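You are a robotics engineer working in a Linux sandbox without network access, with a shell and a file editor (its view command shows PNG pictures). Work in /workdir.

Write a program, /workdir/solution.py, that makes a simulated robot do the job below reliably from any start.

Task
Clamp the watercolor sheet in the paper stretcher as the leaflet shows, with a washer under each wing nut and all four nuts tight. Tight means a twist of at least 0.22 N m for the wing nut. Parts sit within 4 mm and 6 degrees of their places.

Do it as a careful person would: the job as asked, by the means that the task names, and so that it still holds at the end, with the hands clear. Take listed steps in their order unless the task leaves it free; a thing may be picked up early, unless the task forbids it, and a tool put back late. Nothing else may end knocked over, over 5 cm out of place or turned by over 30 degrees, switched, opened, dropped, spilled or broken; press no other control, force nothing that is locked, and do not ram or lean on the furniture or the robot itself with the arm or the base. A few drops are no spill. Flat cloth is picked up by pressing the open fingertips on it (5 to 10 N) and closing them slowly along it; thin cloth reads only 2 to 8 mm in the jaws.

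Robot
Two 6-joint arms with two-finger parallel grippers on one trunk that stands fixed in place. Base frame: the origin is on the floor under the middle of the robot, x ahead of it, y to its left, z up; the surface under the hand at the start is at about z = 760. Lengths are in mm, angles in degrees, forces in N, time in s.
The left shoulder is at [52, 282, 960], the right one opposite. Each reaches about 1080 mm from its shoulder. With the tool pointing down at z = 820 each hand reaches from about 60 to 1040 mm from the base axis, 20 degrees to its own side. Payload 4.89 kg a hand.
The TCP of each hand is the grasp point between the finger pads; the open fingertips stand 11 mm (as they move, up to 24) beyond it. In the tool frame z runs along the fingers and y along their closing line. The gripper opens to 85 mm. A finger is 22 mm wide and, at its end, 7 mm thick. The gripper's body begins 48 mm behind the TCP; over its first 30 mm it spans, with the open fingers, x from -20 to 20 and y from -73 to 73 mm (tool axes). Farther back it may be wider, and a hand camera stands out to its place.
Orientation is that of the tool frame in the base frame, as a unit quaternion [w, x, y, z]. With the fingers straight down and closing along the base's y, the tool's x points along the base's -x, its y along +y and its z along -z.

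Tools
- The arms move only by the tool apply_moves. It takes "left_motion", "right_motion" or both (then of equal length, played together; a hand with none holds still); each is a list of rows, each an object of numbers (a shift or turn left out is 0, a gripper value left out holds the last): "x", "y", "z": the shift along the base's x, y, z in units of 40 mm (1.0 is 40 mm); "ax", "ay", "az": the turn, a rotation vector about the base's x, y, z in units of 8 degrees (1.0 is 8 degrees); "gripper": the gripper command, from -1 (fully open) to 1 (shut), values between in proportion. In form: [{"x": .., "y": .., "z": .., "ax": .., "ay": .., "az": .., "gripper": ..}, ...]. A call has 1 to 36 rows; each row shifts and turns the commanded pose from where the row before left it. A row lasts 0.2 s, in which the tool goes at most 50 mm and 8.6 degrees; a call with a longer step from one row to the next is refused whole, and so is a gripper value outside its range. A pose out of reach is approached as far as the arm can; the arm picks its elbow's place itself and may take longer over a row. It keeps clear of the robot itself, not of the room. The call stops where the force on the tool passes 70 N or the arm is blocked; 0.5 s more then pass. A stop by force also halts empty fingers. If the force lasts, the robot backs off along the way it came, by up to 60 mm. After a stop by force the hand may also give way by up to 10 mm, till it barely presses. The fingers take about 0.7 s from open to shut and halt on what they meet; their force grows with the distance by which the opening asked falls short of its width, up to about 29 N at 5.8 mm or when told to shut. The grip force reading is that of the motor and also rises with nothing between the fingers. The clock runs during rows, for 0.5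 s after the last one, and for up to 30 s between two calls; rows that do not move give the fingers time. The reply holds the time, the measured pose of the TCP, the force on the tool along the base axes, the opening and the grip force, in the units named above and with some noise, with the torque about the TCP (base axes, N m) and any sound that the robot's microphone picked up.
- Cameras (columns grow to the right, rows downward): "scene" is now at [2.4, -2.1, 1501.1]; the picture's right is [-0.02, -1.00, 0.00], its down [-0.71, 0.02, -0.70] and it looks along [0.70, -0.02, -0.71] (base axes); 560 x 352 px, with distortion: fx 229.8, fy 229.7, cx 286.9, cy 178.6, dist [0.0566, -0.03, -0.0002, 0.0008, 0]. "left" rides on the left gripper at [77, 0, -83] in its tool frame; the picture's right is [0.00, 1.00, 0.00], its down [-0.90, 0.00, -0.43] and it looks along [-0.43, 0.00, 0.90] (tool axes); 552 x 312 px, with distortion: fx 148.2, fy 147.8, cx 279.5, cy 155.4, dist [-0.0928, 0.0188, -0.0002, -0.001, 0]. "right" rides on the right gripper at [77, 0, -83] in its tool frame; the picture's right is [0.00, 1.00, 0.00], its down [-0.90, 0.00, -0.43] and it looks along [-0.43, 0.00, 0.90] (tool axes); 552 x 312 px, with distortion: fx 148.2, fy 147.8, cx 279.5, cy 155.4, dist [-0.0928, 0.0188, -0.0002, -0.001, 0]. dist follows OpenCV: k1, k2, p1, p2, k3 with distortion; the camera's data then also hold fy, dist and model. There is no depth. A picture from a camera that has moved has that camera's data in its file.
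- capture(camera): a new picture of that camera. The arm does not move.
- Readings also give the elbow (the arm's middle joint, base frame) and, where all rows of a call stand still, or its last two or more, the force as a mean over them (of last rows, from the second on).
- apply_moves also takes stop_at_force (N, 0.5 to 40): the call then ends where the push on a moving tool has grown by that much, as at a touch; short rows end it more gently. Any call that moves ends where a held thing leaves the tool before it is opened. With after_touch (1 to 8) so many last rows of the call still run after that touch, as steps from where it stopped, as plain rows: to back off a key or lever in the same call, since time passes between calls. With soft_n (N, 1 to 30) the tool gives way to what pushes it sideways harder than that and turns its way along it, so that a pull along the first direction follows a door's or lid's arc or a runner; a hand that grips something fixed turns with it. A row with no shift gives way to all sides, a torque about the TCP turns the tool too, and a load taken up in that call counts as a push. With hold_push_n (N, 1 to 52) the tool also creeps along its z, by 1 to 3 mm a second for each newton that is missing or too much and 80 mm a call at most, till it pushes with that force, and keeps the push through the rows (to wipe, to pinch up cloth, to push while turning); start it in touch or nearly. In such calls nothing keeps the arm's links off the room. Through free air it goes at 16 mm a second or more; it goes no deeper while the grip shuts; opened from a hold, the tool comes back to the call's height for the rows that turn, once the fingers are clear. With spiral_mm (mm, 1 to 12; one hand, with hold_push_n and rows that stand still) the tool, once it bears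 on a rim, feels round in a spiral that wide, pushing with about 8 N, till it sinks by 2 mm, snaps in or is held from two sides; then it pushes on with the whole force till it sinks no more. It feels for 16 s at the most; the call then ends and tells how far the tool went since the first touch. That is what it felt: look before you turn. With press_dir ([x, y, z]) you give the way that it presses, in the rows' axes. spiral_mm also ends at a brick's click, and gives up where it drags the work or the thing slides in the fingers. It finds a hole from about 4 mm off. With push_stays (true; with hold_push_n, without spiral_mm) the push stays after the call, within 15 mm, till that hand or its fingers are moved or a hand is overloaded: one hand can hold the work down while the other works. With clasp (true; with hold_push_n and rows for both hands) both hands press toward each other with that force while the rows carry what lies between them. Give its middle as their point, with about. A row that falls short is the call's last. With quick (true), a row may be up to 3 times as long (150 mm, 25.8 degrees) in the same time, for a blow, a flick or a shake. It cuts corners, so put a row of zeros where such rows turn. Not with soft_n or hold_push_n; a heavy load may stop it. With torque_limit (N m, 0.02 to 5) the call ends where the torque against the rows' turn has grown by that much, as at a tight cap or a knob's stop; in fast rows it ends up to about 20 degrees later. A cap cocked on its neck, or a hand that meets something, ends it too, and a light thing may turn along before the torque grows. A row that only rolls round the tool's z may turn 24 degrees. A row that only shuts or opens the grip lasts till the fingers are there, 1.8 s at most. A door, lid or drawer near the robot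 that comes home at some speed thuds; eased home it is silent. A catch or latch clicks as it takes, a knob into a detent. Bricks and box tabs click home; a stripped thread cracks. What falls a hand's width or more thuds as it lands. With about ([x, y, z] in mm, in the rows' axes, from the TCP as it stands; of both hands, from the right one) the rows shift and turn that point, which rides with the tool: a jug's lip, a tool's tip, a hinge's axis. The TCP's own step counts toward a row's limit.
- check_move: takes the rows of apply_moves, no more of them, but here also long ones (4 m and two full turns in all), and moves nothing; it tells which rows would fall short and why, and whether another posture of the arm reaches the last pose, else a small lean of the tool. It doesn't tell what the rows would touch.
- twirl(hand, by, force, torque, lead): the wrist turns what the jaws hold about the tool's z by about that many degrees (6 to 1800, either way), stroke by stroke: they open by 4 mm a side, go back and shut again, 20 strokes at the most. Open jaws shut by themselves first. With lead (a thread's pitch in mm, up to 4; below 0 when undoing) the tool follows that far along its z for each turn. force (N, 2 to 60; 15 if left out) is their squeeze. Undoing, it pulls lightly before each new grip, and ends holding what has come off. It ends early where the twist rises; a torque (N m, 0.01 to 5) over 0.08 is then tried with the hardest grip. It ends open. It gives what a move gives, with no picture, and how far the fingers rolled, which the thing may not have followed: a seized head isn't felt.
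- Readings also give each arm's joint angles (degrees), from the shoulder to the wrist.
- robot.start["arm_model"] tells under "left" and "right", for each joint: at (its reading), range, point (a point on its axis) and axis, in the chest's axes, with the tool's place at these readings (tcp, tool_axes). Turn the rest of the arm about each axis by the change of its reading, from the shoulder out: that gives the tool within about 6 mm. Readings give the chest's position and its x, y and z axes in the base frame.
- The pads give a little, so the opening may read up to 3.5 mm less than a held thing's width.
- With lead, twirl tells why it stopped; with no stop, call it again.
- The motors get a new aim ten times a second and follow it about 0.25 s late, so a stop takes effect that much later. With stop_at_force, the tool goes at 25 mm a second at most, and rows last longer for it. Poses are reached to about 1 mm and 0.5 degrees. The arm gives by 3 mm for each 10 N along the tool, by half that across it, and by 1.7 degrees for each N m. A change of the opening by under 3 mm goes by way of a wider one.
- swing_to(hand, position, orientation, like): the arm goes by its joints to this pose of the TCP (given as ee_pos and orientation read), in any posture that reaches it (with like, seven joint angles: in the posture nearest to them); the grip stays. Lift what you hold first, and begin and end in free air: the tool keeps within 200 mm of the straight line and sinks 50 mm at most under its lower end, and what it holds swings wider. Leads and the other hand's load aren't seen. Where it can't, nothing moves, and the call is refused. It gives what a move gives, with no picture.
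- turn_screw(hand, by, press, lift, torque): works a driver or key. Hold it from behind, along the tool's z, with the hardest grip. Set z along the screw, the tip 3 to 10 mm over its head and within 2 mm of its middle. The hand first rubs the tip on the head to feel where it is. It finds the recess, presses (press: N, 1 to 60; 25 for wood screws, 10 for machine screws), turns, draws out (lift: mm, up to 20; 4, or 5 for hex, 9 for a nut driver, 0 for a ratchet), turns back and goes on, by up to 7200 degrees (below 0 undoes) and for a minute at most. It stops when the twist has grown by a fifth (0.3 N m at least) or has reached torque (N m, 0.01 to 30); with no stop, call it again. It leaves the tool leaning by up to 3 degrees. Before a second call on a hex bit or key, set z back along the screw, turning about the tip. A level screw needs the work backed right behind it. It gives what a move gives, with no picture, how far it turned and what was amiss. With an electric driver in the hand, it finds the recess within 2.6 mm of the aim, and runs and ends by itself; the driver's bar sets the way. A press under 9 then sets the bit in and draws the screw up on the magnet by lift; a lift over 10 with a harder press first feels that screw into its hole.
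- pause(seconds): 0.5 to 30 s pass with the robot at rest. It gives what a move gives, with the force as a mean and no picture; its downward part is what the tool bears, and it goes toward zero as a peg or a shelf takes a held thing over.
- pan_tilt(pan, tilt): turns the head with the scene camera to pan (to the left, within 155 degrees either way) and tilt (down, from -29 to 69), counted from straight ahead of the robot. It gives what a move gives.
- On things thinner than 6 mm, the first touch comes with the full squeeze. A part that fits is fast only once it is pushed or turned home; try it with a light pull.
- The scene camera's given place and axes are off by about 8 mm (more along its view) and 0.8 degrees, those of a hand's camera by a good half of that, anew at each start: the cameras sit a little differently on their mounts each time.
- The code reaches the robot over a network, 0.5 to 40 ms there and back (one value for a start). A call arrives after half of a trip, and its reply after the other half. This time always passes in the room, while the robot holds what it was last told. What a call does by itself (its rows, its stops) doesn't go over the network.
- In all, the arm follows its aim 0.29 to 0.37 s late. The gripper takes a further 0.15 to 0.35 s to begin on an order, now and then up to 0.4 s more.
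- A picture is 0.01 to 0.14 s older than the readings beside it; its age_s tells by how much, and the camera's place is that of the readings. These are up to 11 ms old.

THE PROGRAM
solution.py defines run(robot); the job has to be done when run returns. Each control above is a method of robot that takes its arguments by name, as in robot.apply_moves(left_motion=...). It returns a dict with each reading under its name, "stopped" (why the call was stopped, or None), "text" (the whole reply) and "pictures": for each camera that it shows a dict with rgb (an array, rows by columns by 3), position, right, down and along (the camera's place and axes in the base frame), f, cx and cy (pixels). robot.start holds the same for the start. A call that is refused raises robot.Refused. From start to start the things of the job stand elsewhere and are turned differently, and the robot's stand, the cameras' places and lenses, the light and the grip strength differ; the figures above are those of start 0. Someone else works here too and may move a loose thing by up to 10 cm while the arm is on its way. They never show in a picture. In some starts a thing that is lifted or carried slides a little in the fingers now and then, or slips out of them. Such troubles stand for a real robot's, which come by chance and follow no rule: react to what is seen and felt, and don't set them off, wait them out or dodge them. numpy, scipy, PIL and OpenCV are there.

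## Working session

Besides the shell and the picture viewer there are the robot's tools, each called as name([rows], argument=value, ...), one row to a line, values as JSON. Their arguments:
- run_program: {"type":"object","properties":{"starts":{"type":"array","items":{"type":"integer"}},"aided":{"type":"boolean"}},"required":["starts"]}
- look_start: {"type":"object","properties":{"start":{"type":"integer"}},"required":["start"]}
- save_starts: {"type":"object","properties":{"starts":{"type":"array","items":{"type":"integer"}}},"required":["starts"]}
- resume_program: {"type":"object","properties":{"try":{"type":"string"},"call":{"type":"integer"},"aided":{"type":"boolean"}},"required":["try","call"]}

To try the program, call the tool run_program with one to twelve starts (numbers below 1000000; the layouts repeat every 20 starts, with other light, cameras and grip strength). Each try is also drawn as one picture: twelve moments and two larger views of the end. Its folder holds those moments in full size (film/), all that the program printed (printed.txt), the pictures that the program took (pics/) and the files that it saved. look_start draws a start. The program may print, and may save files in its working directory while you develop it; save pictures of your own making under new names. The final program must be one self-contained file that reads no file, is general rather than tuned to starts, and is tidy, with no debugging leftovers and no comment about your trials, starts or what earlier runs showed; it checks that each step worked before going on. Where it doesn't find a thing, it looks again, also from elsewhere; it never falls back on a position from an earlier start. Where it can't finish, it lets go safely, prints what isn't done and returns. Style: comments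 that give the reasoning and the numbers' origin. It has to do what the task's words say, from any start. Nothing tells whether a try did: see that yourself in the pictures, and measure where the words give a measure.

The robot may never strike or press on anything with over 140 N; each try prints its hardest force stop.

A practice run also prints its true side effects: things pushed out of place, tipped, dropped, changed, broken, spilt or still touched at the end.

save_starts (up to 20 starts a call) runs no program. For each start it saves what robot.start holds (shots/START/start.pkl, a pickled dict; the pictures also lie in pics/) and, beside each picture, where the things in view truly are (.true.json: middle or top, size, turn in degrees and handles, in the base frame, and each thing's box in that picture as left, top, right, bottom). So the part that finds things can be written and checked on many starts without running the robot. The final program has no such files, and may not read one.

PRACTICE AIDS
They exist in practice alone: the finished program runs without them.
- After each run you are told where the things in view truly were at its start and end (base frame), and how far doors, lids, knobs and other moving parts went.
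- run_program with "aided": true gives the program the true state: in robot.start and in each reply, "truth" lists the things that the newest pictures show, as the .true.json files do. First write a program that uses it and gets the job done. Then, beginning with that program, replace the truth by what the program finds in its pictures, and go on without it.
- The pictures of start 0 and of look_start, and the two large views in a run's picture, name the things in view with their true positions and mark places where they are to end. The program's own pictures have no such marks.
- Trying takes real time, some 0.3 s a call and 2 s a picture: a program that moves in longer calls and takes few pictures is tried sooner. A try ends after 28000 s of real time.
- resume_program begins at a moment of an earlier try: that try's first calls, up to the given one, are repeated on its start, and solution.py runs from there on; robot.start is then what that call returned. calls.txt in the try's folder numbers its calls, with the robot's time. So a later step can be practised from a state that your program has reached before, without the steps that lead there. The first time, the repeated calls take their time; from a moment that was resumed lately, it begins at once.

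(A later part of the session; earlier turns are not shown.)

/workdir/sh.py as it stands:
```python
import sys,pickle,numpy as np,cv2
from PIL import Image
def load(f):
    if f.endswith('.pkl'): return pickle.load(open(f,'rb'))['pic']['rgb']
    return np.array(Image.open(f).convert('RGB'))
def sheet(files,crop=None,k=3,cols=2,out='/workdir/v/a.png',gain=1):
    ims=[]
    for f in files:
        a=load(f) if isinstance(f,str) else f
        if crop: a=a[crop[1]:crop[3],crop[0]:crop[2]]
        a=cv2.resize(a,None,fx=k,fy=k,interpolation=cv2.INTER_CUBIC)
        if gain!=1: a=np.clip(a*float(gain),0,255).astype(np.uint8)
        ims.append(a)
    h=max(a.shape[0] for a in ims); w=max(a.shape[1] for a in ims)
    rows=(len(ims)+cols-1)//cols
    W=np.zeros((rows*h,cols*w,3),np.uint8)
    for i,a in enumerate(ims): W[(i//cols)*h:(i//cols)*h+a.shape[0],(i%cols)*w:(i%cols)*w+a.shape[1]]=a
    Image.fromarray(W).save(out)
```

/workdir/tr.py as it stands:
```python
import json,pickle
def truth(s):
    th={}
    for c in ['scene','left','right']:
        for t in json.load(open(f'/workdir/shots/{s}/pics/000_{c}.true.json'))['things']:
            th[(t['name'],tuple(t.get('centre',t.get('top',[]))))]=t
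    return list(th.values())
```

```bash
cd /workdir && sed -n 1,420p src/e_job.py
```

```text
# ------------------------------------------------------------------------------------------
# The workplace: what is where
# ------------------------------------------------------------------------------------------
SHEET_TOP = BASE_SIZE[2] + SHEET_SIZE[2]        # heights in the stretcher's frame
FRAME_TOP = SHEET_TOP + BAR_HEIGHT
NUT_SEAT = FRAME_TOP + WASHER_HEIGHT
REST_HEIGHT, PEG_HEIGHT = 24.0, 15.0            # of the sheet and the washers on their board
LEVELS = TABLE_Z + np.array([0.0, BOARD_HEIGHT, PEG_HEIGHT, SHEET_TOP, FRAME_TOP])

# Camera places (from the middle of the sheet's board), yaws and tilts.  They differ widely in yaw
# and tilt because the cameras are calibrated on them.
SURVEY = {"left": [((-70, 40, 240), 0, 0), ((-20, 30, 200), 80, 15), ((-20, 190, 200), -80, 0),
                   ((-90, 110, 150), 0, -25), ((-40, 0, 210), 0, 10)],
          "right": [((-70, -480, 250), 0, 10), ((-70, -740, 250), 0, 10), ((-30, -790, 210), 80, 15),
                    ((-30, -660, 210), -80, 0), ((-100, -760, 150), 0, -25)]}
CLOTH_YS = {"left": (-220, 330), "right": (-950, -390)}
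SEARCH_YS = {"left": (-100, 120), "right": (-320, -540, -760)}


def on_level(pose):
    """An upright part's pose, its height taken from the surface that it stands on."""
    level = LEVELS[np.abs(LEVELS - pose.p[2]).argmin()]
    return flat((*pose.p[:2], level if abs(level - pose.p[2]) < 3.5 else pose.p[2]), pose.yaw)


class Workplace:
    """Knows the table, the stretcher and the loose parts, and looks again when they are not where they were."""

    def __init__(self, robot):
        self.rig = Rig(robot)
        self.left, self.right = self.rig.left, self.rig.right
        self.origin = self.base = None
        self.fitted = []                # (shape, pose in the stretcher's frame)
        self.seen = {shape: [] for shape in (SHEET, SHORT_BAR, LONG_BAR, WASHER, NUT)}

    def first_views(self):
        yield from (View(self.rig.robot.start["pictures"][name]) for name in ("scene", "left"))
        for y, tilt in ((350, 0), (500, -10), (150, -10)):
            yield self.left.look_from(vec(520, y, 1120), 0, tilt)

    def survey(self):
        """Finds the sheet, which tells how the table is laid out, then calibrates and looks around."""
        sheets = (find_sheet([view], (400, 1050, -100, 750), TABLE_Z + REST_HEIGHT) for view in self.first_views())
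        sheet = next((s for s in sheets if s is not None), None)
        if sheet is None:
            raise Unfinished("the sheet was not found")
        self.origin = origin = vec(sheet.p[0] - 36, sheet.p[1], TABLE_Z)
        views = {self.left: [], self.right: []}
        for stations in zip(SURVEY["left"], SURVEY["right"]):
            self.rig.move_both(*(eye(origin + place, yaw, tilt) for place, yaw, tilt in stations))
            for hand in views:
                views[hand].append(hand.look())
        for hand in views:
            area = (origin[0] - 170, origin[0] + 130, *(origin[1] + CLOTH_YS[hand.name]))
            hand.mount, _, error = calibrate(views[hand], area, TABLE_Z, False)
            print(hand.name, hand.mount, error)  #D
            hand.cast = np.median([v.cast for v in views[hand]], 0)
            for view in views[hand]:
                view.cast = hand.cast
                view.set_mount(hand.mount)
        self.base = flat(origin - (0, 300, 0), 90)
        self.base = self.fit_base(views[self.right][0]) or self.base
        self.seen[SHEET] = [sheet]
        self.seen[WASHER] = sorted(find_washers(views[self.left][:1], self.strip(-200, 200), TABLE_Z + PEG_HEIGHT)[:4],
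                                   key=lambda p: p.p[1])
        for shape, pose in find_bars(views[self.right], self.strip(-1020, -150), TABLE_Z):
            self.seen[shape].append(pose)
        self.seen[NUT] = brass_spots(views[self.right], self.strip(-1020, -150), TABLE_Z)
        print("base", self.base.p, self.base.yaw, {s.name: [p.p.round() for p in v] for s, v in self.seen.items()})  #D

    def strip(self, y_from, y_to):
        """The table from its front edge to the leaflet."""
        return self.origin[0] - 220, self.origin[0] + 180, self.origin[1] + y_from, self.origin[1] + y_to

    def park(self, hand):
        rest = eye(self.origin + (-70, 330 if hand is self.left else -760, 230))
        if np.linalg.norm(hand.pose.p - rest.p) > 20:
            hand.travel(rest, FULL_OPENING)

    def use(self, hand):
        """Gets the other hand out of this one's way."""
        self.park(self.left if hand is self.right else self.right)
        return hand

    def hand_for(self, place):
        return self.use(self.left if place[1] > self.origin[1] - 180 else self.right)

    def cover(self, base):
        return [(shape, base * seat) for shape, seat in self.fitted]

    def fit_base(self, view, hidden=()):
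        starts = patches([view], "stack", self.strip(-620, 20), TABLE_Z + SHEET_TOP, *BASE_SIZE[:2], 2)
        starts = [facing(p.moved(-UP * SHEET_TOP), self.base.yaw) for p in starts]
        starts = [fit(BASE, p, [view], ON_LEVEL, (8, 6, 4), hidden=hidden) for p in starts] + [self.base]
        poses = [fit(BASE, p, [view], ON_LEVEL, (4, 2, 1.5), hidden=[*hidden, *self.cover(p)]) for p in starts]
        print("  base fits", [(p.p[:2], round(p.yaw, 2), round(p.quality, 2)) for p in poses])  #D
        return best_of(poses, 0.45)

    def see_base(self, hand, yaw=0.0):
        """Measures the stretcher from straight above, where its rim shows all round.  Returns the view."""
        for shift, height in ((0, 260), (-40, 330), (20, 230)):
            view = hand.look_from(vec(*self.base.p[:2], TABLE_Z + height) + (shift, 0, 0), yaw, 8)
            base = self.fit_base(view, [(hand.load.shape, hand.pose * hand.load.held)] if hand.load else [])
            if base is not None:
                near, self.base = apart(base.p, view.camera.p) < 45, base
                if near:
                    return view
        raise Setback("the stretcher was not found")

    def is_fitted(self, shape, pose):
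        return any(s is shape and apart(where.p, pose.p) < 10 for s, where in self.cover(self.base))

    def spot(self, shape, view):
        """Rough poses of the parts of one kind near the middle of a view, with how likely each is."""
        y = view.camera.p[1] - self.origin[1]
        area = self.strip(y - 190, y + 190)
        if shape is SHEET:
            poses = [find_sheet([view], self.strip(y - 300, y + 300), TABLE_Z + REST_HEIGHT)]
            return [(p.quality, p) for p in poses if p is not None]
        if shape is NUT:
            return [(p.contrast, p) for p in brass_spots([view], area, TABLE_Z)]
        if shape is WASHER:
            return [(p.quality, p) for p in find_washers([view], area, TABLE_Z + PEG_HEIGHT)]
        return [(p.quality + p.holes, p) for s, p in find_bars([view], self.strip(y - 260, y + 260), TABLE_Z) if s is shape]

    def guesses(self, shape):
        """Where a loose part may be: where one was seen, then what new pictures of the table show."""
        while self.seen[shape]:
            yield self.seen[shape].pop(0)
        hands = (self.left, self.right) if shape in (SHEET, WASHER) else (self.right, self.left)
        for x, yaw in ((-50, 0), (-10, 70)):
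            for hand in hands:
                self.use(hand)
                found = []
                for y in SEARCH_YS[hand.name]:
                    view = hand.look_from(self.origin + (x, y - yaw * hand.side, 240), yaw * hand.side, 10, FULL_OPENING)
                    found += self.spot(shape, view)
                tried = []
                for _, pose in sorted(found, key=lambda f: -f[0]):
                    if len(tried) < 5 and all(apart(pose.p, p) > 20 for p in tried) and not self.is_fitted(shape, pose):
                        tried.append(pose.p)
                        yield pose

    def locate(self, shape):
        """The hand to use and the exact pose of a loose part, from close pictures by that hand."""
        inspect = {SHEET: self.inspect_sheet, WASHER: self.inspect_washer, NUT: self.inspect_nut}
        for guess in self.guesses(shape):
            hand = self.use(self.left) if shape is SHEET else self.hand_for(guess.p)
            try:
                pose = inspect.get(shape, self.inspect_bar)(hand, shape, guess)
            except Setback:
                continue
            print("locate", shape.name, guess.p, "->", pose and (pose.p, round(pose.yaw, 1), round(lean(pose.R[:, 2]), 1)))  #D
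            if pose is not None and not self.is_fitted(shape, pose):
                return hand, pose
        raise Unfinished(f"no loose {shape.name} was found")

    def inspect_sheet(self, hand, shape, guess):
        views = [hand.look_from(guess.p + (-40, y, 200), 0, 10, FULL_OPENING) for y in (-40, 90)]
        return find_sheet(views, around(guess.p, 260), guess.p[2])

    def inspect_bar(self, hand, shape, guess):
        start = facing(flat(guess.p, guess.yaw), 0)
        aside = start.R[:, 1] * (-1 if start.R[0, 1] > 0 else 1)       # toward the robot, off the leaflet
        views = [hand.look_from(start((-55, 0, 140)) + 120 * aside, start.yaw, 0, 40),
                 hand.look_from(start((-55, 0, 170)), start.yaw)]
        pose = fit_bar(shape, start, views)
        level = fit(shape, flat(pose.p, pose.yaw), views, (5, 5, 5, 0, 0, 5))
        print("  bar", round(pose.quality, 2), round(pose.holes, 2), round(level.quality, 2), rotvec(start.R.T @ pose.R))  #D
        pose = level if level.quality > pose.quality - 0.04 else pose
        return pose if pose.quality > 0.4 and pose.holes > 0.25 else None

    def inspect_washer(self, hand, shape, guess):
        views = [hand.look_from(guess.p + (-20, y, 150), 0, 0, 32) for y in (-60, 0)]
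        near = [p for p in find_washers(views[1:], around(guess.p, 50), guess.p[2])]
        if not near:
            return None
        start = min(near, key=lambda p: apart(p.p, guess.p))
        ray = (start.p - views[1].camera.p) / (start.p - views[1].camera.p)[2]
        pose = best_of([fit(shape, start.moved(ray * (z - start.p[2])), views, (5, 5, 5, 0, 0, 0), (3, 2, 1.5))
                        for z in LEVELS], 0.5)
        print("  washer", pose and (pose.p, pose.quality))  #D
        return pose and fit(shape, on_level(pose), views, (3, 3, 0, 0, 0, 0), (2, 1.5))

    def inspect_nut(self, hand, shape, guess):
        views = [hand.look_from(guess.p + (-20, y, 150), 0, 0, 20) for y in (-90, 90, 0)]
        pose = find_nut(views, guess.p, TABLE_Z)
        print("  nut", pose and (pose.p, round(pose.quality, 2), lean(pose.R[:, 2])))  #D
        if pose is None or lean(pose.R[:, 2]) > 12:
            return pose
        return fit(shape, on_level(pose), views, (3, 3, 0, 0, 0, 5), (2, 1.5))


# ------------------------------------------------------------------------------------------
# The job
# ------------------------------------------------------------------------------------------
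PINCH = 14.0                    # how far the fingertips reach over the sheet's edge
TIGHT = 0.32                    # N m: well over the 0.22 asked, whatever the sensor's 0.03 of noise
NUT_TIPS = HUB_HEIGHT + 1.5     # the fingertips' height on a nut: on its wings, clear of the hub
TRIES = 7


def pinch_axes(pitch):
    """Tool axes for a level edge: fingers one above the other, pointing along x and down by pitch."""
    return turn((0, pitch, 0)) @ np.array([[0, 0, 1], [-1, 0, 0], [0, -1, 0]], float)


def from_above(tips, opening):
    """The tool in a part's frame, closing along the part's y with its fingertips at this point."""
    return Pose(tips + UP * fingertip(opening), downward())


class Load:
    """What a hand holds: its pose in the tool's frame, and how it was taken."""

    def __init__(self, shape, held, taken_at, width, opening):
        self.shape, self.held, self.taken_at, self.width, self.opening = shape, held, taken_at, width, opening


class Job(Workplace):
    def persist(self, step, *arguments):
        """Tries a step again after a slip or a miss."""
        for attempt in range(TRIES):
            try:
                return step(*arguments, attempt)
            except Setback as setback:
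                print("SETBACK", setback)  #D
                reason = setback
                self.let_go()
        raise Unfinished(reason)

    def let_go(self):
        """Puts what is still held back where it was taken, and raises the hands."""
        for hand in (self.left, self.right):
            load = hand.load
            try:
                if hand.holding:
                    hand.travel(load.taken_at.moved(UP * 25))
                    hand.move(load.taken_at, step=4, stop_at_force=4)
            except Setback:
                if hand.holding:
                    hand.shift(UP * (TABLE_Z - hand.pose.p[2]), step=4, stop_at_force=4)
            if load:
                self.seen[load.shape].insert(0, hand.pose * load.held)
                self.release(hand)
            if hand.pose.p[2] < TRAVEL_Z - 3:
                hand.shift(-25 * hand.pose.R[:, 2], step=8)
                hand.shift(UP * max(0.0, TRAVEL_Z - hand.pose.p[2]))

    def release(self, hand):
        opening, hand.load = hand.load.opening, None
        hand.grip(opening)

    def take(self, hand, shape, pose, goal, width, opening):
        """Grips a part with the tool at `goal`, after a last look at whether it is still there."""
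        self.seen[shape].insert(0, pose)
        hand.travel(goal * Pose(-UP * 30), opening)
        again = fit(shape, pose, [hand.look()], (3, 3, 0.5, 0, 0, 3), (4, 2, 1.5))
        print("take", shape.name, again.p - pose.p, round(again.quality, 2))  #D
        if again.quality < 0.25 or apart(again.p, pose.p) > 3:
            raise Setback(f"the {shape.name} has been moved")
        hand.settle(goal * Pose(-UP * 14))
        hand.move(goal, step=4, stop_at_force=5)
        if np.linalg.norm(hand.pose.p - goal.p) > 3.5:
            raise Setback(f"the fingers do not get down beside the {shape.name}")
        hand.grip(0)
        if not 0.6 * width < hand.opening < width + 3:
            hand.grip(opening)
            raise Setback(f"the fingers did not get hold of the {shape.name}")
        # The pads centre the part between them and square it up; along them it stays as it lay.
        held = Pose((hand.pose.inverse() * pose).p * (1, 0, 1), goal.R.T @ pose.R)
        hand.load = Load(shape, held, hand.pose, width, opening)
        self.seen[shape].pop(0)
        hand.go(hand.pose.moved(UP * 25), step=10)

    # ---------------------------------------------------------------------------- the sheet
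    def lay_sheet(self, attempt):
        """The left hand pinches an edge; the right one's camera watches from above the stretcher."""
        hand, sheet = self.locate(SHEET)
        self.seen[SHEET].insert(0, sheet)
        self.see_base(hand) if self.sheet_is_on(sheet) else None
        if self.sheet_is_on(sheet):
            return self.fitted.append((SHEET, Pose(UP * BASE_SIZE[2])))
        # From here on x runs from the pinched edge into the sheet, and across the stretcher from the left.
        crosswise = abs(wrap(self.base.yaw, 180)) < 45
        across = flat((0, 0, 0), 90 * crosswise)
        half, stud = (SHEET_SIZE[1] / 2, STUD_Y) if crosswise else (SHEET_SIZE[0] / 2, STUD_X)
        sheet = facing(sheet * across, -45)
        edge = flat(sheet((PINCH / 2 - half, 0, 0.4)), sheet.yaw)
        print("edge", edge.p, edge.yaw)  #D

        def pinching(pitch):
            return edge * Pose(R=pinch_axes(pitch)) * Pose(-UP * (fingertip(0) - PINCH / 2))

        grasp = pinching(36).moved(UP * 1.0)
        hand.travel(grasp.moved(-40 * grasp.R[:, 2] + 20 * UP), 14)
        again = fit(SHEET, sheet * across.inverse(), [hand.look()], (3, 3, 1, 0, 0, 2), (6, 4, 2, 1.5))
        print("take sheet", again.p - sheet.p, again.quality)  #D
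        hand.settle(grasp.moved(-25 * grasp.R[:, 2]))
        hand.move(grasp, stop_at_force=5)
        if np.linalg.norm(hand.pose.p - grasp.p) > 5:
            raise Setback("the lower finger does not get under the sheet")
        hand.grip(0)
        if hand.opening < 0.5:
            hand.grip(14)
            raise Setback("the fingers did not get hold of the sheet")
        # The sheet lies flat between the pads as soon as it is off its rest.
        held = pinching(0).inverse() * edge * Pose((half - PINCH / 2, 0, -0.4))
        hand.load = Load(SHEET, held * across.inverse(), hand.pose, SHEET_SIZE[2], 16)
        self.seen[SHEET].pop(0)
        hand.go(pinching(30).moved(30 * UP), step=8)
        hand.go(pinching(15).moved(90 * UP), step=20)

        self.right.travel(eye(self.base.p + (0, 0, 250), 90, 25))
        self.base = self.fit_base(self.right.look(), [(SHEET, hand.pose * hand.load.held)]) or self.base
        base = facing(self.base * across, -90)

        def carrying(height):
            """The sheet, far end down by 16 degrees, with its far holes this high over the studs' tips."""
            return base * Pose((stud, 0, STUD_TOP + height), turn((0, 16, 0))) * Pose((-stud, 0, 0))

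        def measured(expected):
            view, pivot = self.right.look(), Pose((PINCH / 2 - half, 0, 0))
            starts = [expected * pivot * flat((0, 0, 0), yaw) * pivot.inverse() for yaw in (0, -8, 8)]
            pose = best_of([fit(SHEET, p * across.inverse(), [view], (10, 10, 10, 3, 3, 5), (10, 6, 4, 2, 1.5))
                            for p in starts], 0.0)
            print("  sheet", round(pose.quality, 2), round(pose.holes, 2), base.inverse()(pose.p), rotvec(base.R.T @ pose.R @ across.R))  #D
            if pose.quality < 0.3:
                raise Setback("the sheet is not where the hand should have it")
            return pose * across

        hand.go(carrying(18) * held.inverse(), step=25)
        for height in (8, 4):
            held = hand.pose.inverse() * measured(hand.pose * held)
            hand.settle(carrying(height) * held.inverse(), held((stud, 0, 0)))
        on_base = BASE_SIZE[2] - STUD_TOP + 2.5
        hand.move(carrying(on_base) * held.inverse(), step=5, stop_at_force=3)
        if abs(base.inverse()(measured(hand.pose * held)((stud, 0, 0)))[2] - BASE_SIZE[2]) > 12:
            raise Setback("the sheet's far holes did not go over their studs")

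        def prying(pitch, back):
            """The tool, at 34 degrees to clear the base's edge, with the sheet's far edge on the base."""
            pivot = Pose((PINCH / 2 - half, 0, 0))
            sheet = base * Pose((half - back, 0, BASE_SIZE[2] - 1), turn((0, pitch, 0))) * Pose((-half, 0, 0))
            return sheet * pivot * Pose(R=turn((0, 34 - pitch, 0))) * pivot.inverse() * held.inverse()

        over = np.degrees(np.arcsin((STUD_TOP - BASE_SIZE[2] + 4) / (half + stud)))
        low = np.degrees(np.arcsin(15 / (2 * half - PINCH)))
        hand.go(prying(16, 0), prying(over, 2.5), step=4)
        hand.move(prying((over + low) / 2, 3), prying(low, 3), step=2, stop_at_force=6)
        self.release(hand)
        hand.shift(-25 * base.R[:, 0], step=8)
        self.park(hand)
        sheet = measured(base * Pose(UP * BASE_SIZE[2])) * across.inverse()
        self.see_base(self.right)
        if not self.sheet_is_on(sheet):
            self.seen[SHEET].insert(0, sheet)
            raise Setback("the sheet does not lie flat on the stretcher")
        self.fitted.append((SHEET, Pose(UP * BASE_SIZE[2])))

    def sheet_is_on(self, sheet):
        holes = (self.base.inverse() * facing(sheet, self.base.yaw))(np.c_[STUDS, np.zeros(4)])
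        print("  holes", holes[:, :2] - STUDS, holes[:, 2])  #D
        return np.abs(holes[:, :2] - STUDS).max() < 5 and holes[:, 2].max() < BASE_SIZE[2] + 9

    # ------------------------------------------------------------- bars, washers and nuts
    def in_hand(self, hand, view):
        """A long part's pose in the fingers is plain to see; they hide too much of a small one."""
        load = hand.load
        if load.shape.holes:
            starts = [hand.pose * load.held * Pose((x, 0, 0), turn((0, pitch, 0)))
                      for x, pitch in ((0, 0), (0, -8), (0, 8), (-10, 0), (10, 0))]
            poses = [fit(load.shape, p, [view], (10, 1, 1, 0, 5, 0.5), (6, 4, 2, 1.5), hand.pose.R) for p in starts]
            pose = best_of(poses, 0.4)
            if pose is None:
                raise Setback(f"the {load.shape.name} does not sit well in the fingers")
            now = hand.pose.inverse() * pose
            print("  held", round(pose.quality, 2), now.p - load.held.p, rotvec(now.R @ load.held.R.T))  #D
            load.held = now

    def to_stud(self, hand, seat, mouth, attempt):
        """Carries the load over its stud or studs and lowers it till it touches or is 6 mm down them.

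        `seat` is its place in the stretcher's frame and `mouth` the height of its hole's lower end.
        Returns the tool's height with that end level with the studs' tips.
        """
        load = hand.load

        def goal(height):
            return (self.base * seat).moved(UP * (STUD_TOP - mouth - seat.p[2] + height)) * load.held.inverse()

        if attempt:
            self.see_base(hand, tool_yaw(goal(0)))
        elif load.shape.holes and abs(wrap(tool_yaw(goal(0)) - tool_yaw(hand.pose))) > 10:
            for pose in (hand.pose, goal(0)):       # a bar is turned away from the leaflet
                hand.travel(Pose((min(pose.p[0], self.origin[0] + 30), pose.p[1], TRAVEL_Z), pose.R))
        hand.travel(goal(30))
        view = hand.look()
        self.in_hand(hand, view)
        hidden = self.cover(self.base) + [(load.shape, hand.pose * load.held)]
        base = fit(BASE, self.base, [view], (3, 3, 0, 0, 0, 1), (4, 2, 1.5), hidden=hidden)
        print("  hover base", round(base.quality, 2), (base.p - self.base.p)[:2], round(base.yaw - self.base.yaw, 2))  #D
        if not attempt and (base.quality < 0.3 or apart(base.p, self.base.p) > 2.5):
            return self.to_stud(hand, seat, mouth, 1)
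        hand.go(goal(8), step=10)
        hand.settle(goal(3), load.held.p)
        off = hand.pose(load.held.p) - goal(3)(load.held.p)  #D
        hand.shift(UP * (goal(-6).p[2] - hand.pose.p[2]), step=1.2, stop_at_force=4)
        print("DEPTH", load.shape.name, round(goal(0).p[2] - hand.pose.p[2], 2), "off", off[:2], "stop", bool(self.rig.state["stopped"]))  #D
        return goal(0).p[2]

    def slide_on(self, hand, seat, mouth):
        """Puts a bar or a washer over its studs, and lets go only once it is well down them."""
        for attempt in range(3):
            tips = self.to_stud(hand, seat, mouth, attempt)
            if tips - hand.pose.p[2] < 2.5 and attempt:
                hand.play([row()] * 3, hold_push_n=6, spiral_mm=4)
                print("SPIRAL", round(tips - hand.pose.p[2], 2))  #D
```

```bash
cd /workdir && sed -n 420,620p src/e_job.py; cat t19.py; cat lay.py; cat x1.py
```

```text
                print("SPIRAL", round(tips - hand.pose.p[2], 2))  #D
            if tips - hand.pose.p[2] >= 2.5:
                seated = tips - (STUD_TOP - mouth - seat.p[2])
                hand.shift(UP * (seated + 0.5 - hand.pose.p[2]), step=3, stop_at_force=7)
                print("SEATED", round(hand.pose.p[2] - seated, 2))  #D
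                if tips - hand.pose.p[2] >= 4:
                    return self.release(hand)
            hand.go(hand.pose.moved(UP * 15), step=5)
        raise Setback(f"the {hand.load.shape.name} does not go over its stud")

    def check_seat(self, hand, shape, seat, freedom):
        """Whether the part is seen in its place; if not, it is looked for there first."""
        view = self.see_base(hand, tool_yaw(hand.pose))
        pose = fit(shape, self.base * seat, [view], freedom, (4, 2, 1.5))
        off = (self.base * seat).inverse()(pose.p)
        print("CHECK", shape.name, round(pose.quality, 2), off, rotvec(pose.R.T @ (self.base * seat).R), round(contrast(shape, pose, [view]), 2))  #D
        if pose.quality < 0.35 or np.abs(off).max() > 3:
            self.seen[shape].insert(0, pose)
            raise Setback(f"the {shape.name} is not in its place")
        self.fitted.append((shape, seat))

    def fit_bar(self, shape, seat, attempt):
        hand, pose = self.locate(shape)
        # The camera has to stay on the near side of the hand or beside it, off the leaflet.
        seat = self.base.inverse() * facing(self.base * seat, np.clip(pose.yaw, -20, 20))
        self.see_base(hand, (self.base * seat).yaw)
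        # The tips stay 3 mm or more above the bar's underside; a new try takes it at another spot.
        tips = vec((0, 25, -25)[attempt % 3], 0, -4.0 if lean(pose.R[:, 2]) < 3 else -2.0)
        self.take(hand, shape, pose, pose * from_above(tips, BAR_WIDTH), BAR_WIDTH, 39)
        self.slide_on(hand, seat, shape.lap_zs[0])
        self.check_seat(hand, shape, seat, (3, 3, 3, 0, 3, 2))

    def fit_washer(self, stud, attempt):
        hand, pose = self.locate(WASHER)
        self.see_base(hand)
        seat = flat((*stud, FRAME_TOP), -self.base.yaw)
        if apart(pose.p, self.base(seat.p)) < 3:
            return self.fitted.append((WASHER, seat))
        pose = flat(pose.p, (0, 60, -60)[attempt % 3])
        self.take(hand, WASHER, pose, pose * from_above(UP * 1.0, 20), 20, 32)
        self.slide_on(hand, seat, 0.0)
        self.check_seat(hand, WASHER, seat, (3, 3, 0, 0, 0, 0))

    def stand_up(self, hand, nut):
        """Sets a nut that leans or lies upright on the sheet, where it can be taken squarely."""
        self.see_base(hand)
        along = self.base.R[:, int(abs(self.base.R[1, 1]) > 0.7)]
        room = (STUD_Y if abs(self.base.R[1, 1]) > 0.7 else STUD_X) - BAR_WIDTH / 2
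        along = along * -hand.side * np.sign(along[1])
        spot = self.base(UP * SHEET_TOP) + along * (room - 35)
        axis = nut.R[:, 2]
        if lean(axis) < 50:
            nut = facing(nut, 0)
            self.take(hand, NUT, nut, nut * from_above(UP * NUT_TIPS, 4), 3.6, 18)
            R = downward()
        else:
            # Held across the wings' tips, it comes upright as the tool tilts by 75 degrees.
            bearing = hand.bearing(nut.p)
            yaw = bearing + np.clip(wrap(heading(-axis) - bearing), -168, 168)
            grasp = Pose(nut(UP * 19), downward(yaw, -10))
            grasp.p[2] = nut(UP * 5)[2] - 7.0 + 2.5
            self.take(hand, NUT, nut, grasp * Pose(-UP * fingertip(33)), 33, 46)
            R = downward(heading(-along), 65)
        part = Pose(R=R) * hand.load.held
        goal = Pose(spot - vec(*part.p[:2], part(NUT.corners)[:, 2].min()), R)
        hand.travel(Pose(goal.p + UP * 60, downward(tool_yaw(goal))))
        hand.go(goal.moved(UP * 40))
        hand.settle(goal.moved(UP * 8))
        hand.shift(-UP * 9, step=1.2, stop_at_force=3)
        print("STAND", hand.pose.p - goal.p)  #D
        self.release(hand)
        hand.shift(-30 * R[:, 2] + 10 * UP, step=8)
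        self.seen[NUT].insert(0, flat(spot))

    def start_nut(self, hand, seat):
        """Turns the held nut onto its thread, and keeps hold till a light pull shows it fast."""
        for attempt in range(4):
            tips = self.to_stud(hand, seat, 0.0, attempt)
            if attempt >= 2:
                hand.play([row()] * 3, hold_push_n=6, spiral_mm=4)
            bearing = hand.bearing(hand.pose.p)
            hand.play(roll_rows(bearing + 150 - hand.wound(hand.pose)), hold_push_n=4)
            print("  back", round(tips - hand.pose.p[2], 2))  #D
            cocked = hand.play(roll_rows(-270), hold_push_n=4, torque_limit=0.15)
            print("  fore", round(tips - hand.pose.p[2], 2), cocked)  #D
            hand.shift(UP * 4, step=2)
            pull = hand.lift()
            print("PULL", round(pull, 2))  #D
            if pull < -1.5 and not cocked:
                hand.shift(-UP * 3, step=2)
                return
            if pull < -1.5:
                hand.shift(-UP * 3, step=2)
                hand.play(roll_rows(bearing + 165 - hand.wound(hand.pose)), hold_push_n=2)
            hand.go(hand.pose.moved(UP * 12), step=4)
        raise Setback("the wing nut does not take the thread")

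    def twist(self, hand):
        """The torque against tightening, as the mean of three readings."""
        values = []
        for _ in range(3):
            hand.play([row()])
            values.append(-hand.reading("ft_torque")[2])
        return float(np.mean(values))

    def tighten(self, hand):
        """Half turns of the held nut, after each of which its wings stand as before, till it is tight."""
        for stroke in range(30):
            room = hand.wound(hand.pose) - (hand.bearing(hand.pose.p) - 120)
            if room < 25:
                opening = grip_row(42)      # the wings span 34 mm
                hand.play([opening] + roll_rows(180) + [row(), grip_row(0)])
                room += 180
                if not 2 < hand.opening < 7:
                    hand.grip(42)
                    raise Setback("the fingers lost the wing nut")
            stopped = hand.play(roll_rows(-room), hold_push_n=4, torque_limit=TIGHT)
            if stopped:
                for _ in range(6):
                    twist = self.twist(hand)
                    print("TWIST", stroke, round(twist, 3), round(hand.wound(hand.pose), 1))  #D
                    if twist > TIGHT - 0.04:
                        return
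                    if not hand.play(roll_rows(-24, 3), torque_limit=max(0.05, TIGHT - twist)):
                        break
        raise Setback("the wing nut does not get tight")

    def fit_nut(self, stud, attempt):
        seat = flat((*stud, NUT_SEAT))
        hand, nut = self.locate(NUT)
        if lean(nut.R[:, 2]) > 12:
            self.stand_up(hand, nut)
            raise Setback("the wing nut had to be stood up")
        self.see_base(hand)
        nut = facing(nut, 0)
        self.take(hand, NUT, nut, nut * from_above(UP * NUT_TIPS, 4), 3.6, 18)
        self.start_nut(hand, flat(seat.p, -self.base.yaw))
        hand.load = None
        self.tighten(hand)
        nut = self.base.inverse() * hand.pose * from_above(UP * NUT_TIPS, 4).inverse()
        print("NUT", nut.p - seat.p)  #D
        hand.grip(30)
        self.fitted.append((NUT, flat(seat.p, nut.yaw)))

    def check_nut(self, seat, attempt):
        """Tightening one nut may ease its neighbours, so each is tried once more."""
        hand = self.use(self.right)
        self.see_base(hand)
        goal = facing(self.base * seat, 30) * from_above(UP * NUT_TIPS, 4)
        hand.travel(goal.moved(UP * 20), 24)
        hand.settle(goal.moved(UP * 12))
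        hand.move(goal, step=4, stop_at_force=5)
        hand.grip(0)
        print("RETIGHTEN from", round(hand.wound(hand.pose), 1), hand.opening)  #D
        if not 2 < hand.opening < 7:
            hand.grip(30)
            raise Setback("the fingers did not get hold of the wing nut")
        self.tighten(hand)
        hand.grip(30)

    def steps(self):
        """The leaflet's steps.  Nuts go on crosswise, which clamps the sheet evenly."""
        yield "the sheet", self.lay_sheet, ()
        for side in (1, -1):
            yield "a short bar", self.fit_bar, (SHORT_BAR, flat((side * STUD_X, 0, SHEET_TOP + 7), 90))
        for side in (1, -1):
            yield "a long bar", self.fit_bar, (LONG_BAR, flat((0, side * STUD_Y, SHEET_TOP + 7)))
        for stud in STUDS:
            yield "a washer", self.fit_washer, (stud,)
        for stud in STUDS:
            yield "a wing nut", self.fit_nut, (stud,)
        for shape, seat in list(self.fitted):
            if shape is NUT:
                yield "the check of a wing nut", self.check_nut, (seat,)


def run(robot):
    job, doing = Job(robot), "the survey"
    try:
        job.survey()
        for doing, step, arguments in job.steps():
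            print("==", doing)  #D
            job.persist(step, *arguments)
        print("Done: the sheet is clamped and all four wing nuts are tight.")
    except (Unfinished, Setback) as reason:
        print(f"Not done: {doing} and what follows ({reason}).")
        job.let_go()
    if job.origin is not None:
        for hand in (job.left, job.right):
            job.park(hand)
exec(open('dev.py').read())
import tr
def spare(side,pose):
    z=pose.R[:,2]; w=pose.p-242*z-vec(60,420*side,960)
    th=heading(w)+side*np.degrees(np.arcsin(134/np.hypot(*w[:2])))
    a=toward(th+90); inward=unit(np.cross(a,z))
    w1=w+100*inward; w1-=a*(w1@a)
    return 817-np.linalg.norm(w1)
print(spare(-1,Pose((713.9,97.5,902.7),Rotation.from_quat([-0.644,0.737,-0.145,-0.143]).as_matrix())), spare(-1,Pose((575.4,-144,1005.9),downward())))
for s in range(20):
    st=pickle.load(open(f'shots/{s}/start.pkl','rb')); T=tr.truth(s)
    b=[t for t in T if t['name']=='paper stretcher'][0]; B=flat((*b['centre'][:2],760),b['yaw'])
    sp=lambda side,p:int(spare(side,Pose((*p[:2],868),downward())))
    print(s,st['arm_model']['left']['point'][0],'bars R',min(sp(-1,B((x,y,0))) for x,y in((92,0),(-92,0),(0,61),(0,-61))),'studs R',sorted(sp(-1,B((*q,0))) for q in STUDS)[:2],'L',sorted(sp(1,B((*q,0))) for q in STUDS)[:2],
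      'pickR',min(sp(-1,t['centre']) for t in T if 'bar' in t['name'] and 'board' not in t['name'] or t['name']=='wing nut'),'base R/L',sp(-1,B.p),sp(1,B.p))
import tr,numpy as np,cv2,pickle
from sh import sheet
ims=[]
for s in range(20):
    T=tr.truth(s); im=np.full((215,400,3),255,'u1'); k=.42
    P=[t for t in T if t['name']=='watercolor sheet'][0]['centre']
    f=lambda p:np.int32(np.c_[(P[1]+90-p[:,1])*k,(P[0]+200-p[:,0])*k]*8)
    col={'paper stretcher':(220,190,120),'wing nut':(0,0,255),'short lap bar':(200,0,0),'long lap bar':(120,0,0),'stretcher bar board':(190,190,190)}
    for t in sorted([t for t in T if 'size' in t],key=lambda t:-t['size'][0]):
        if t['name'] not in col: continue
        a=np.radians(t['yaw']); R=np.array([[np.cos(a),-np.sin(a)],[np.sin(a),np.cos(a)]])
        c=np.array([[1,1],[1,-1],[-1,-1],[-1,1]])*np.array(t['size'][:2])/2@R.T+t['centre'][:2]
        cv2.fillPoly(im,[f(c)],col[t['name']],cv2.LINE_AA,3)
        if t['tilt']>1: cv2.putText(im,'%d'%t['tilt'],tuple(int(v) for v in f(np.array([t['centre']]))[0]//8),0,.45,(0,150,0),2)
    cv2.putText(im,'%d n%d'%(s,sum(t['name']=='wing nut' for t in T)),(5,15),0,.5,(0,0,0)); cv2.rectangle(im,(0,0),(399,214),(0,0,0))
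    ims.append(im)
    st=pickle.load(open(f'shots/{s}/start.pkl','rb')); print(s,P,st['left_ee_pos'],st['right_ee_pos'],st['head pan, tilt'] if 'head pan, tilt' in st else '')
sheet(ims,k=1,cols=4)
def run(robot):
    rig=Rig(robot); h=rig.right
    say(h.reading("joint angles"))
    say(robot.check_move(right_motion=rows_between(h.pose, eye(vec(710,86,1020),0,8)))["text"][:700])
    h.move(eye(vec(710,86,1020),0,8)); say(rig.state["text"][:900])
    say([(j["range"]) for j in robot.start["arm_model"]["right"]["joints"]] if "arm_model" in robot.start else list(robot.start))
```

View /workdir/start0/pics/000_scene.png

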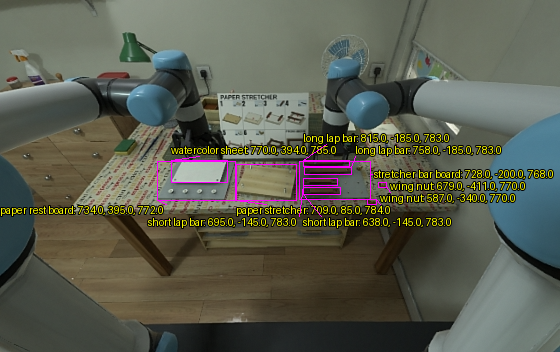

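```bash
cd /workdir && python3 t19.py | cut -c1-200 && python3 lay.py | cut -c1-150
```

```text
0.00724827244403059 266.61225356080877
0 [60.0, 420.0, 0.0] bars R 20 studs R [-18, 56] L [93, 143] pickR 121 base R/L 90 181
1 [60.0, 420.0, 0.0] bars R 19 studs R [-28, 65] L [26, 106] pickR 137 base R/L 73 124
2 [60.0, 420.0, 0.0] bars R 17 studs R [-25, 59] L [108, 178] pickR 182 base R/L 80 203
3 [60.0, 420.0, 0.0] bars R 69 studs R [24, 113] L [82, 166] pickR 182 base R/L 128 181
4 [60.0, 420.0, 0.0] bars R 105 studs R [61, 147] L [123, 211] pickR 233 base R/L 167 224
5 [60.0, 420.0, 0.0] bars R 35 studs R [-8, 78] L [94, 169] pickR 168 base R/L 96 190
6 [60.0, 420.0, 0.0] bars R 67 studs R [27, 100] L [81, 164] pickR 134 base R/L 123 187
7 [60.0, 420.0, 0.0] bars R 225 studs R [178, 262] L [51, 131] pickR 303 base R/L 278 158
8 [60.0, 420.0, 0.0] bars R 131 studs R [86, 166] L [42, 127] pickR 200 base R/L 184 147
9 [60.0, 420.0, 0.0] bars R 163 studs R [115, 208] L [81, 168] pickR 236 base R/L 217 186
10 [60.0, 420.0, 0.0] bars R 106 studs R [69, 140] L [143, 203] pickR 214 base R/L 178 252
11 [60.0, 420.0, 0.0] bars R 159 studs R [112, 204] L [80, 168] pickR 223 base R/L 214 184
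12 [60.0, 420.0, 0.0] bars R 19 studs R [-28, 65] L [26, 106] pickR 134 base R/L 73 124
13 [60.0, 420.0, 0.0] bars R 48 studs R [3, 84] L [12, 105] pickR 144 base R/L 101 115
14 [60.0, 420.0, 0.0] bars R 4 studs R [-42, 49] L [45, 120] pickR 121 base R/L 61 142
15 [60.0, 420.0, 0.0] bars R 165 studs R [124, 203] L [173, 232] pickR 275 base R/L 230 282
16 [60.0, 420.0, 0.0] bars R 97 studs R [49, 137] L [59, 150] pickR 193 base R/L 149 162
17 [60.0, 420.0, 0.0] bars R 62 studs R [15, 107] L [74, 161] pickR 182 base R/L 119 174
18 [60.0, 420.0, 0.0] bars R 64 studs R [22, 104] L [28, 90] pickR 144 base R/L 128 120
19 [60.0, 420.0, 0.0] bars R 163 studs R [115, 203] L [45, 132] pickR 229 base R/L 215 150
0 [770.0, 394.0, 785.0] [561.3, 256.2, 1032.7] [575.3, -144.1, 1005.8] [-1.4, 45.4]
1 [766.0, 354.0, 785.0] [666.0, 276.8, 1027.8] [597.2, -292.0, 1096.8] [2.9, 47.2]
2 [714.0, 400.0, 785.0] [523.9, 363.8, 1074.7] [549.0, -112.6, 1082.9] [3.0, 48.3]
3 [722.0, 331.0, 785.0] [604.8, 231.4, 1021.4] [593.6, -213.9, 1079.8] [-2.3, 47.6]
4 [666.0, 332.0, 785.0] [708.2, 351.8, 1002.5] [590.2, -186.7, 1077.2] [3.2, 50.9]
5 [715.0, 394.0, 785.0] [563.7, 281.7, 1007.8] [617.6, -154.0, 1005.8] [4.3, 47.9]
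6 [764.0, 350.0, 785.0] [576.0, 330.5, 1043.6] [518.1, -213.9, 1099.5] [1.8, 45.8]
7 [623.0, 194.0, 785.0] [551.5, 99.2, 1062.3] [620.4, -447.1, 1094.1] [-14.2, 50.9]
8 [714.0, 250.0, 785.0] [577.3, 214.3, 1025.8] [544.4, -329.7, 1073.2] [-1.3, 36.9]
9 [664.0, 250.0, 785.0] [528.3, 186.6, 1055.7] [601.0, -258.0, 1089.9] [-3.7, 49.7]
10 [674.0, 395.0, 785.0] [691.9, 382.7, 1044.7] [545.8, -127.4, 1112.0] [1.6, 49.2]
11 [664.0, 250.0, 785.0] [547.3, 121.0, 1102.4] [613.1, -311.1, 1019.9] [-9.4, 47.9]
12 [764.0, 350.0, 785.0] [584.2, 364.7, 1099.2] [537.5, -158.8, 1006.7] [7.2, 42.7]
13 [767.0, 300.0, 785.0] [632.8, 272.6, 1035.0] [596.5, -222.3, 1043.9] [-1.7, 45.3]
14 [764.0, 400.0, 785.0] [569.5, 370.9, 1024.0] [590.0, -183.4, 1017.9] [-1.5, 45.9]
15 [614.0, 300.0, 785.0] [559.4, 243.0, 1057.3] [699.6, -298.9, 1033.8] [-2.1, 52.1]
16 [714.0, 300.0, 785.0] [532.4, 175.8, 1100.6] [578.8, -236.1, 1083.7] [-4.9, 47.0]
17 [714.0, 350.0, 785.0] [510.1, 232.4, 1023.7] [528.0, -188.0, 1056.4] [1.7, 49.0]
18 [765.0, 301.0, 785.0] [657.0, 236.7, 1085.5] [660.2, -314.4, 1101.3] [-8.2, 45.2]
19 [666.0, 257.0, 785.0] [547.0, 253.4, 1111.7] [649.5, -327.0, 1094.6] [-6.1, 48.9]
```

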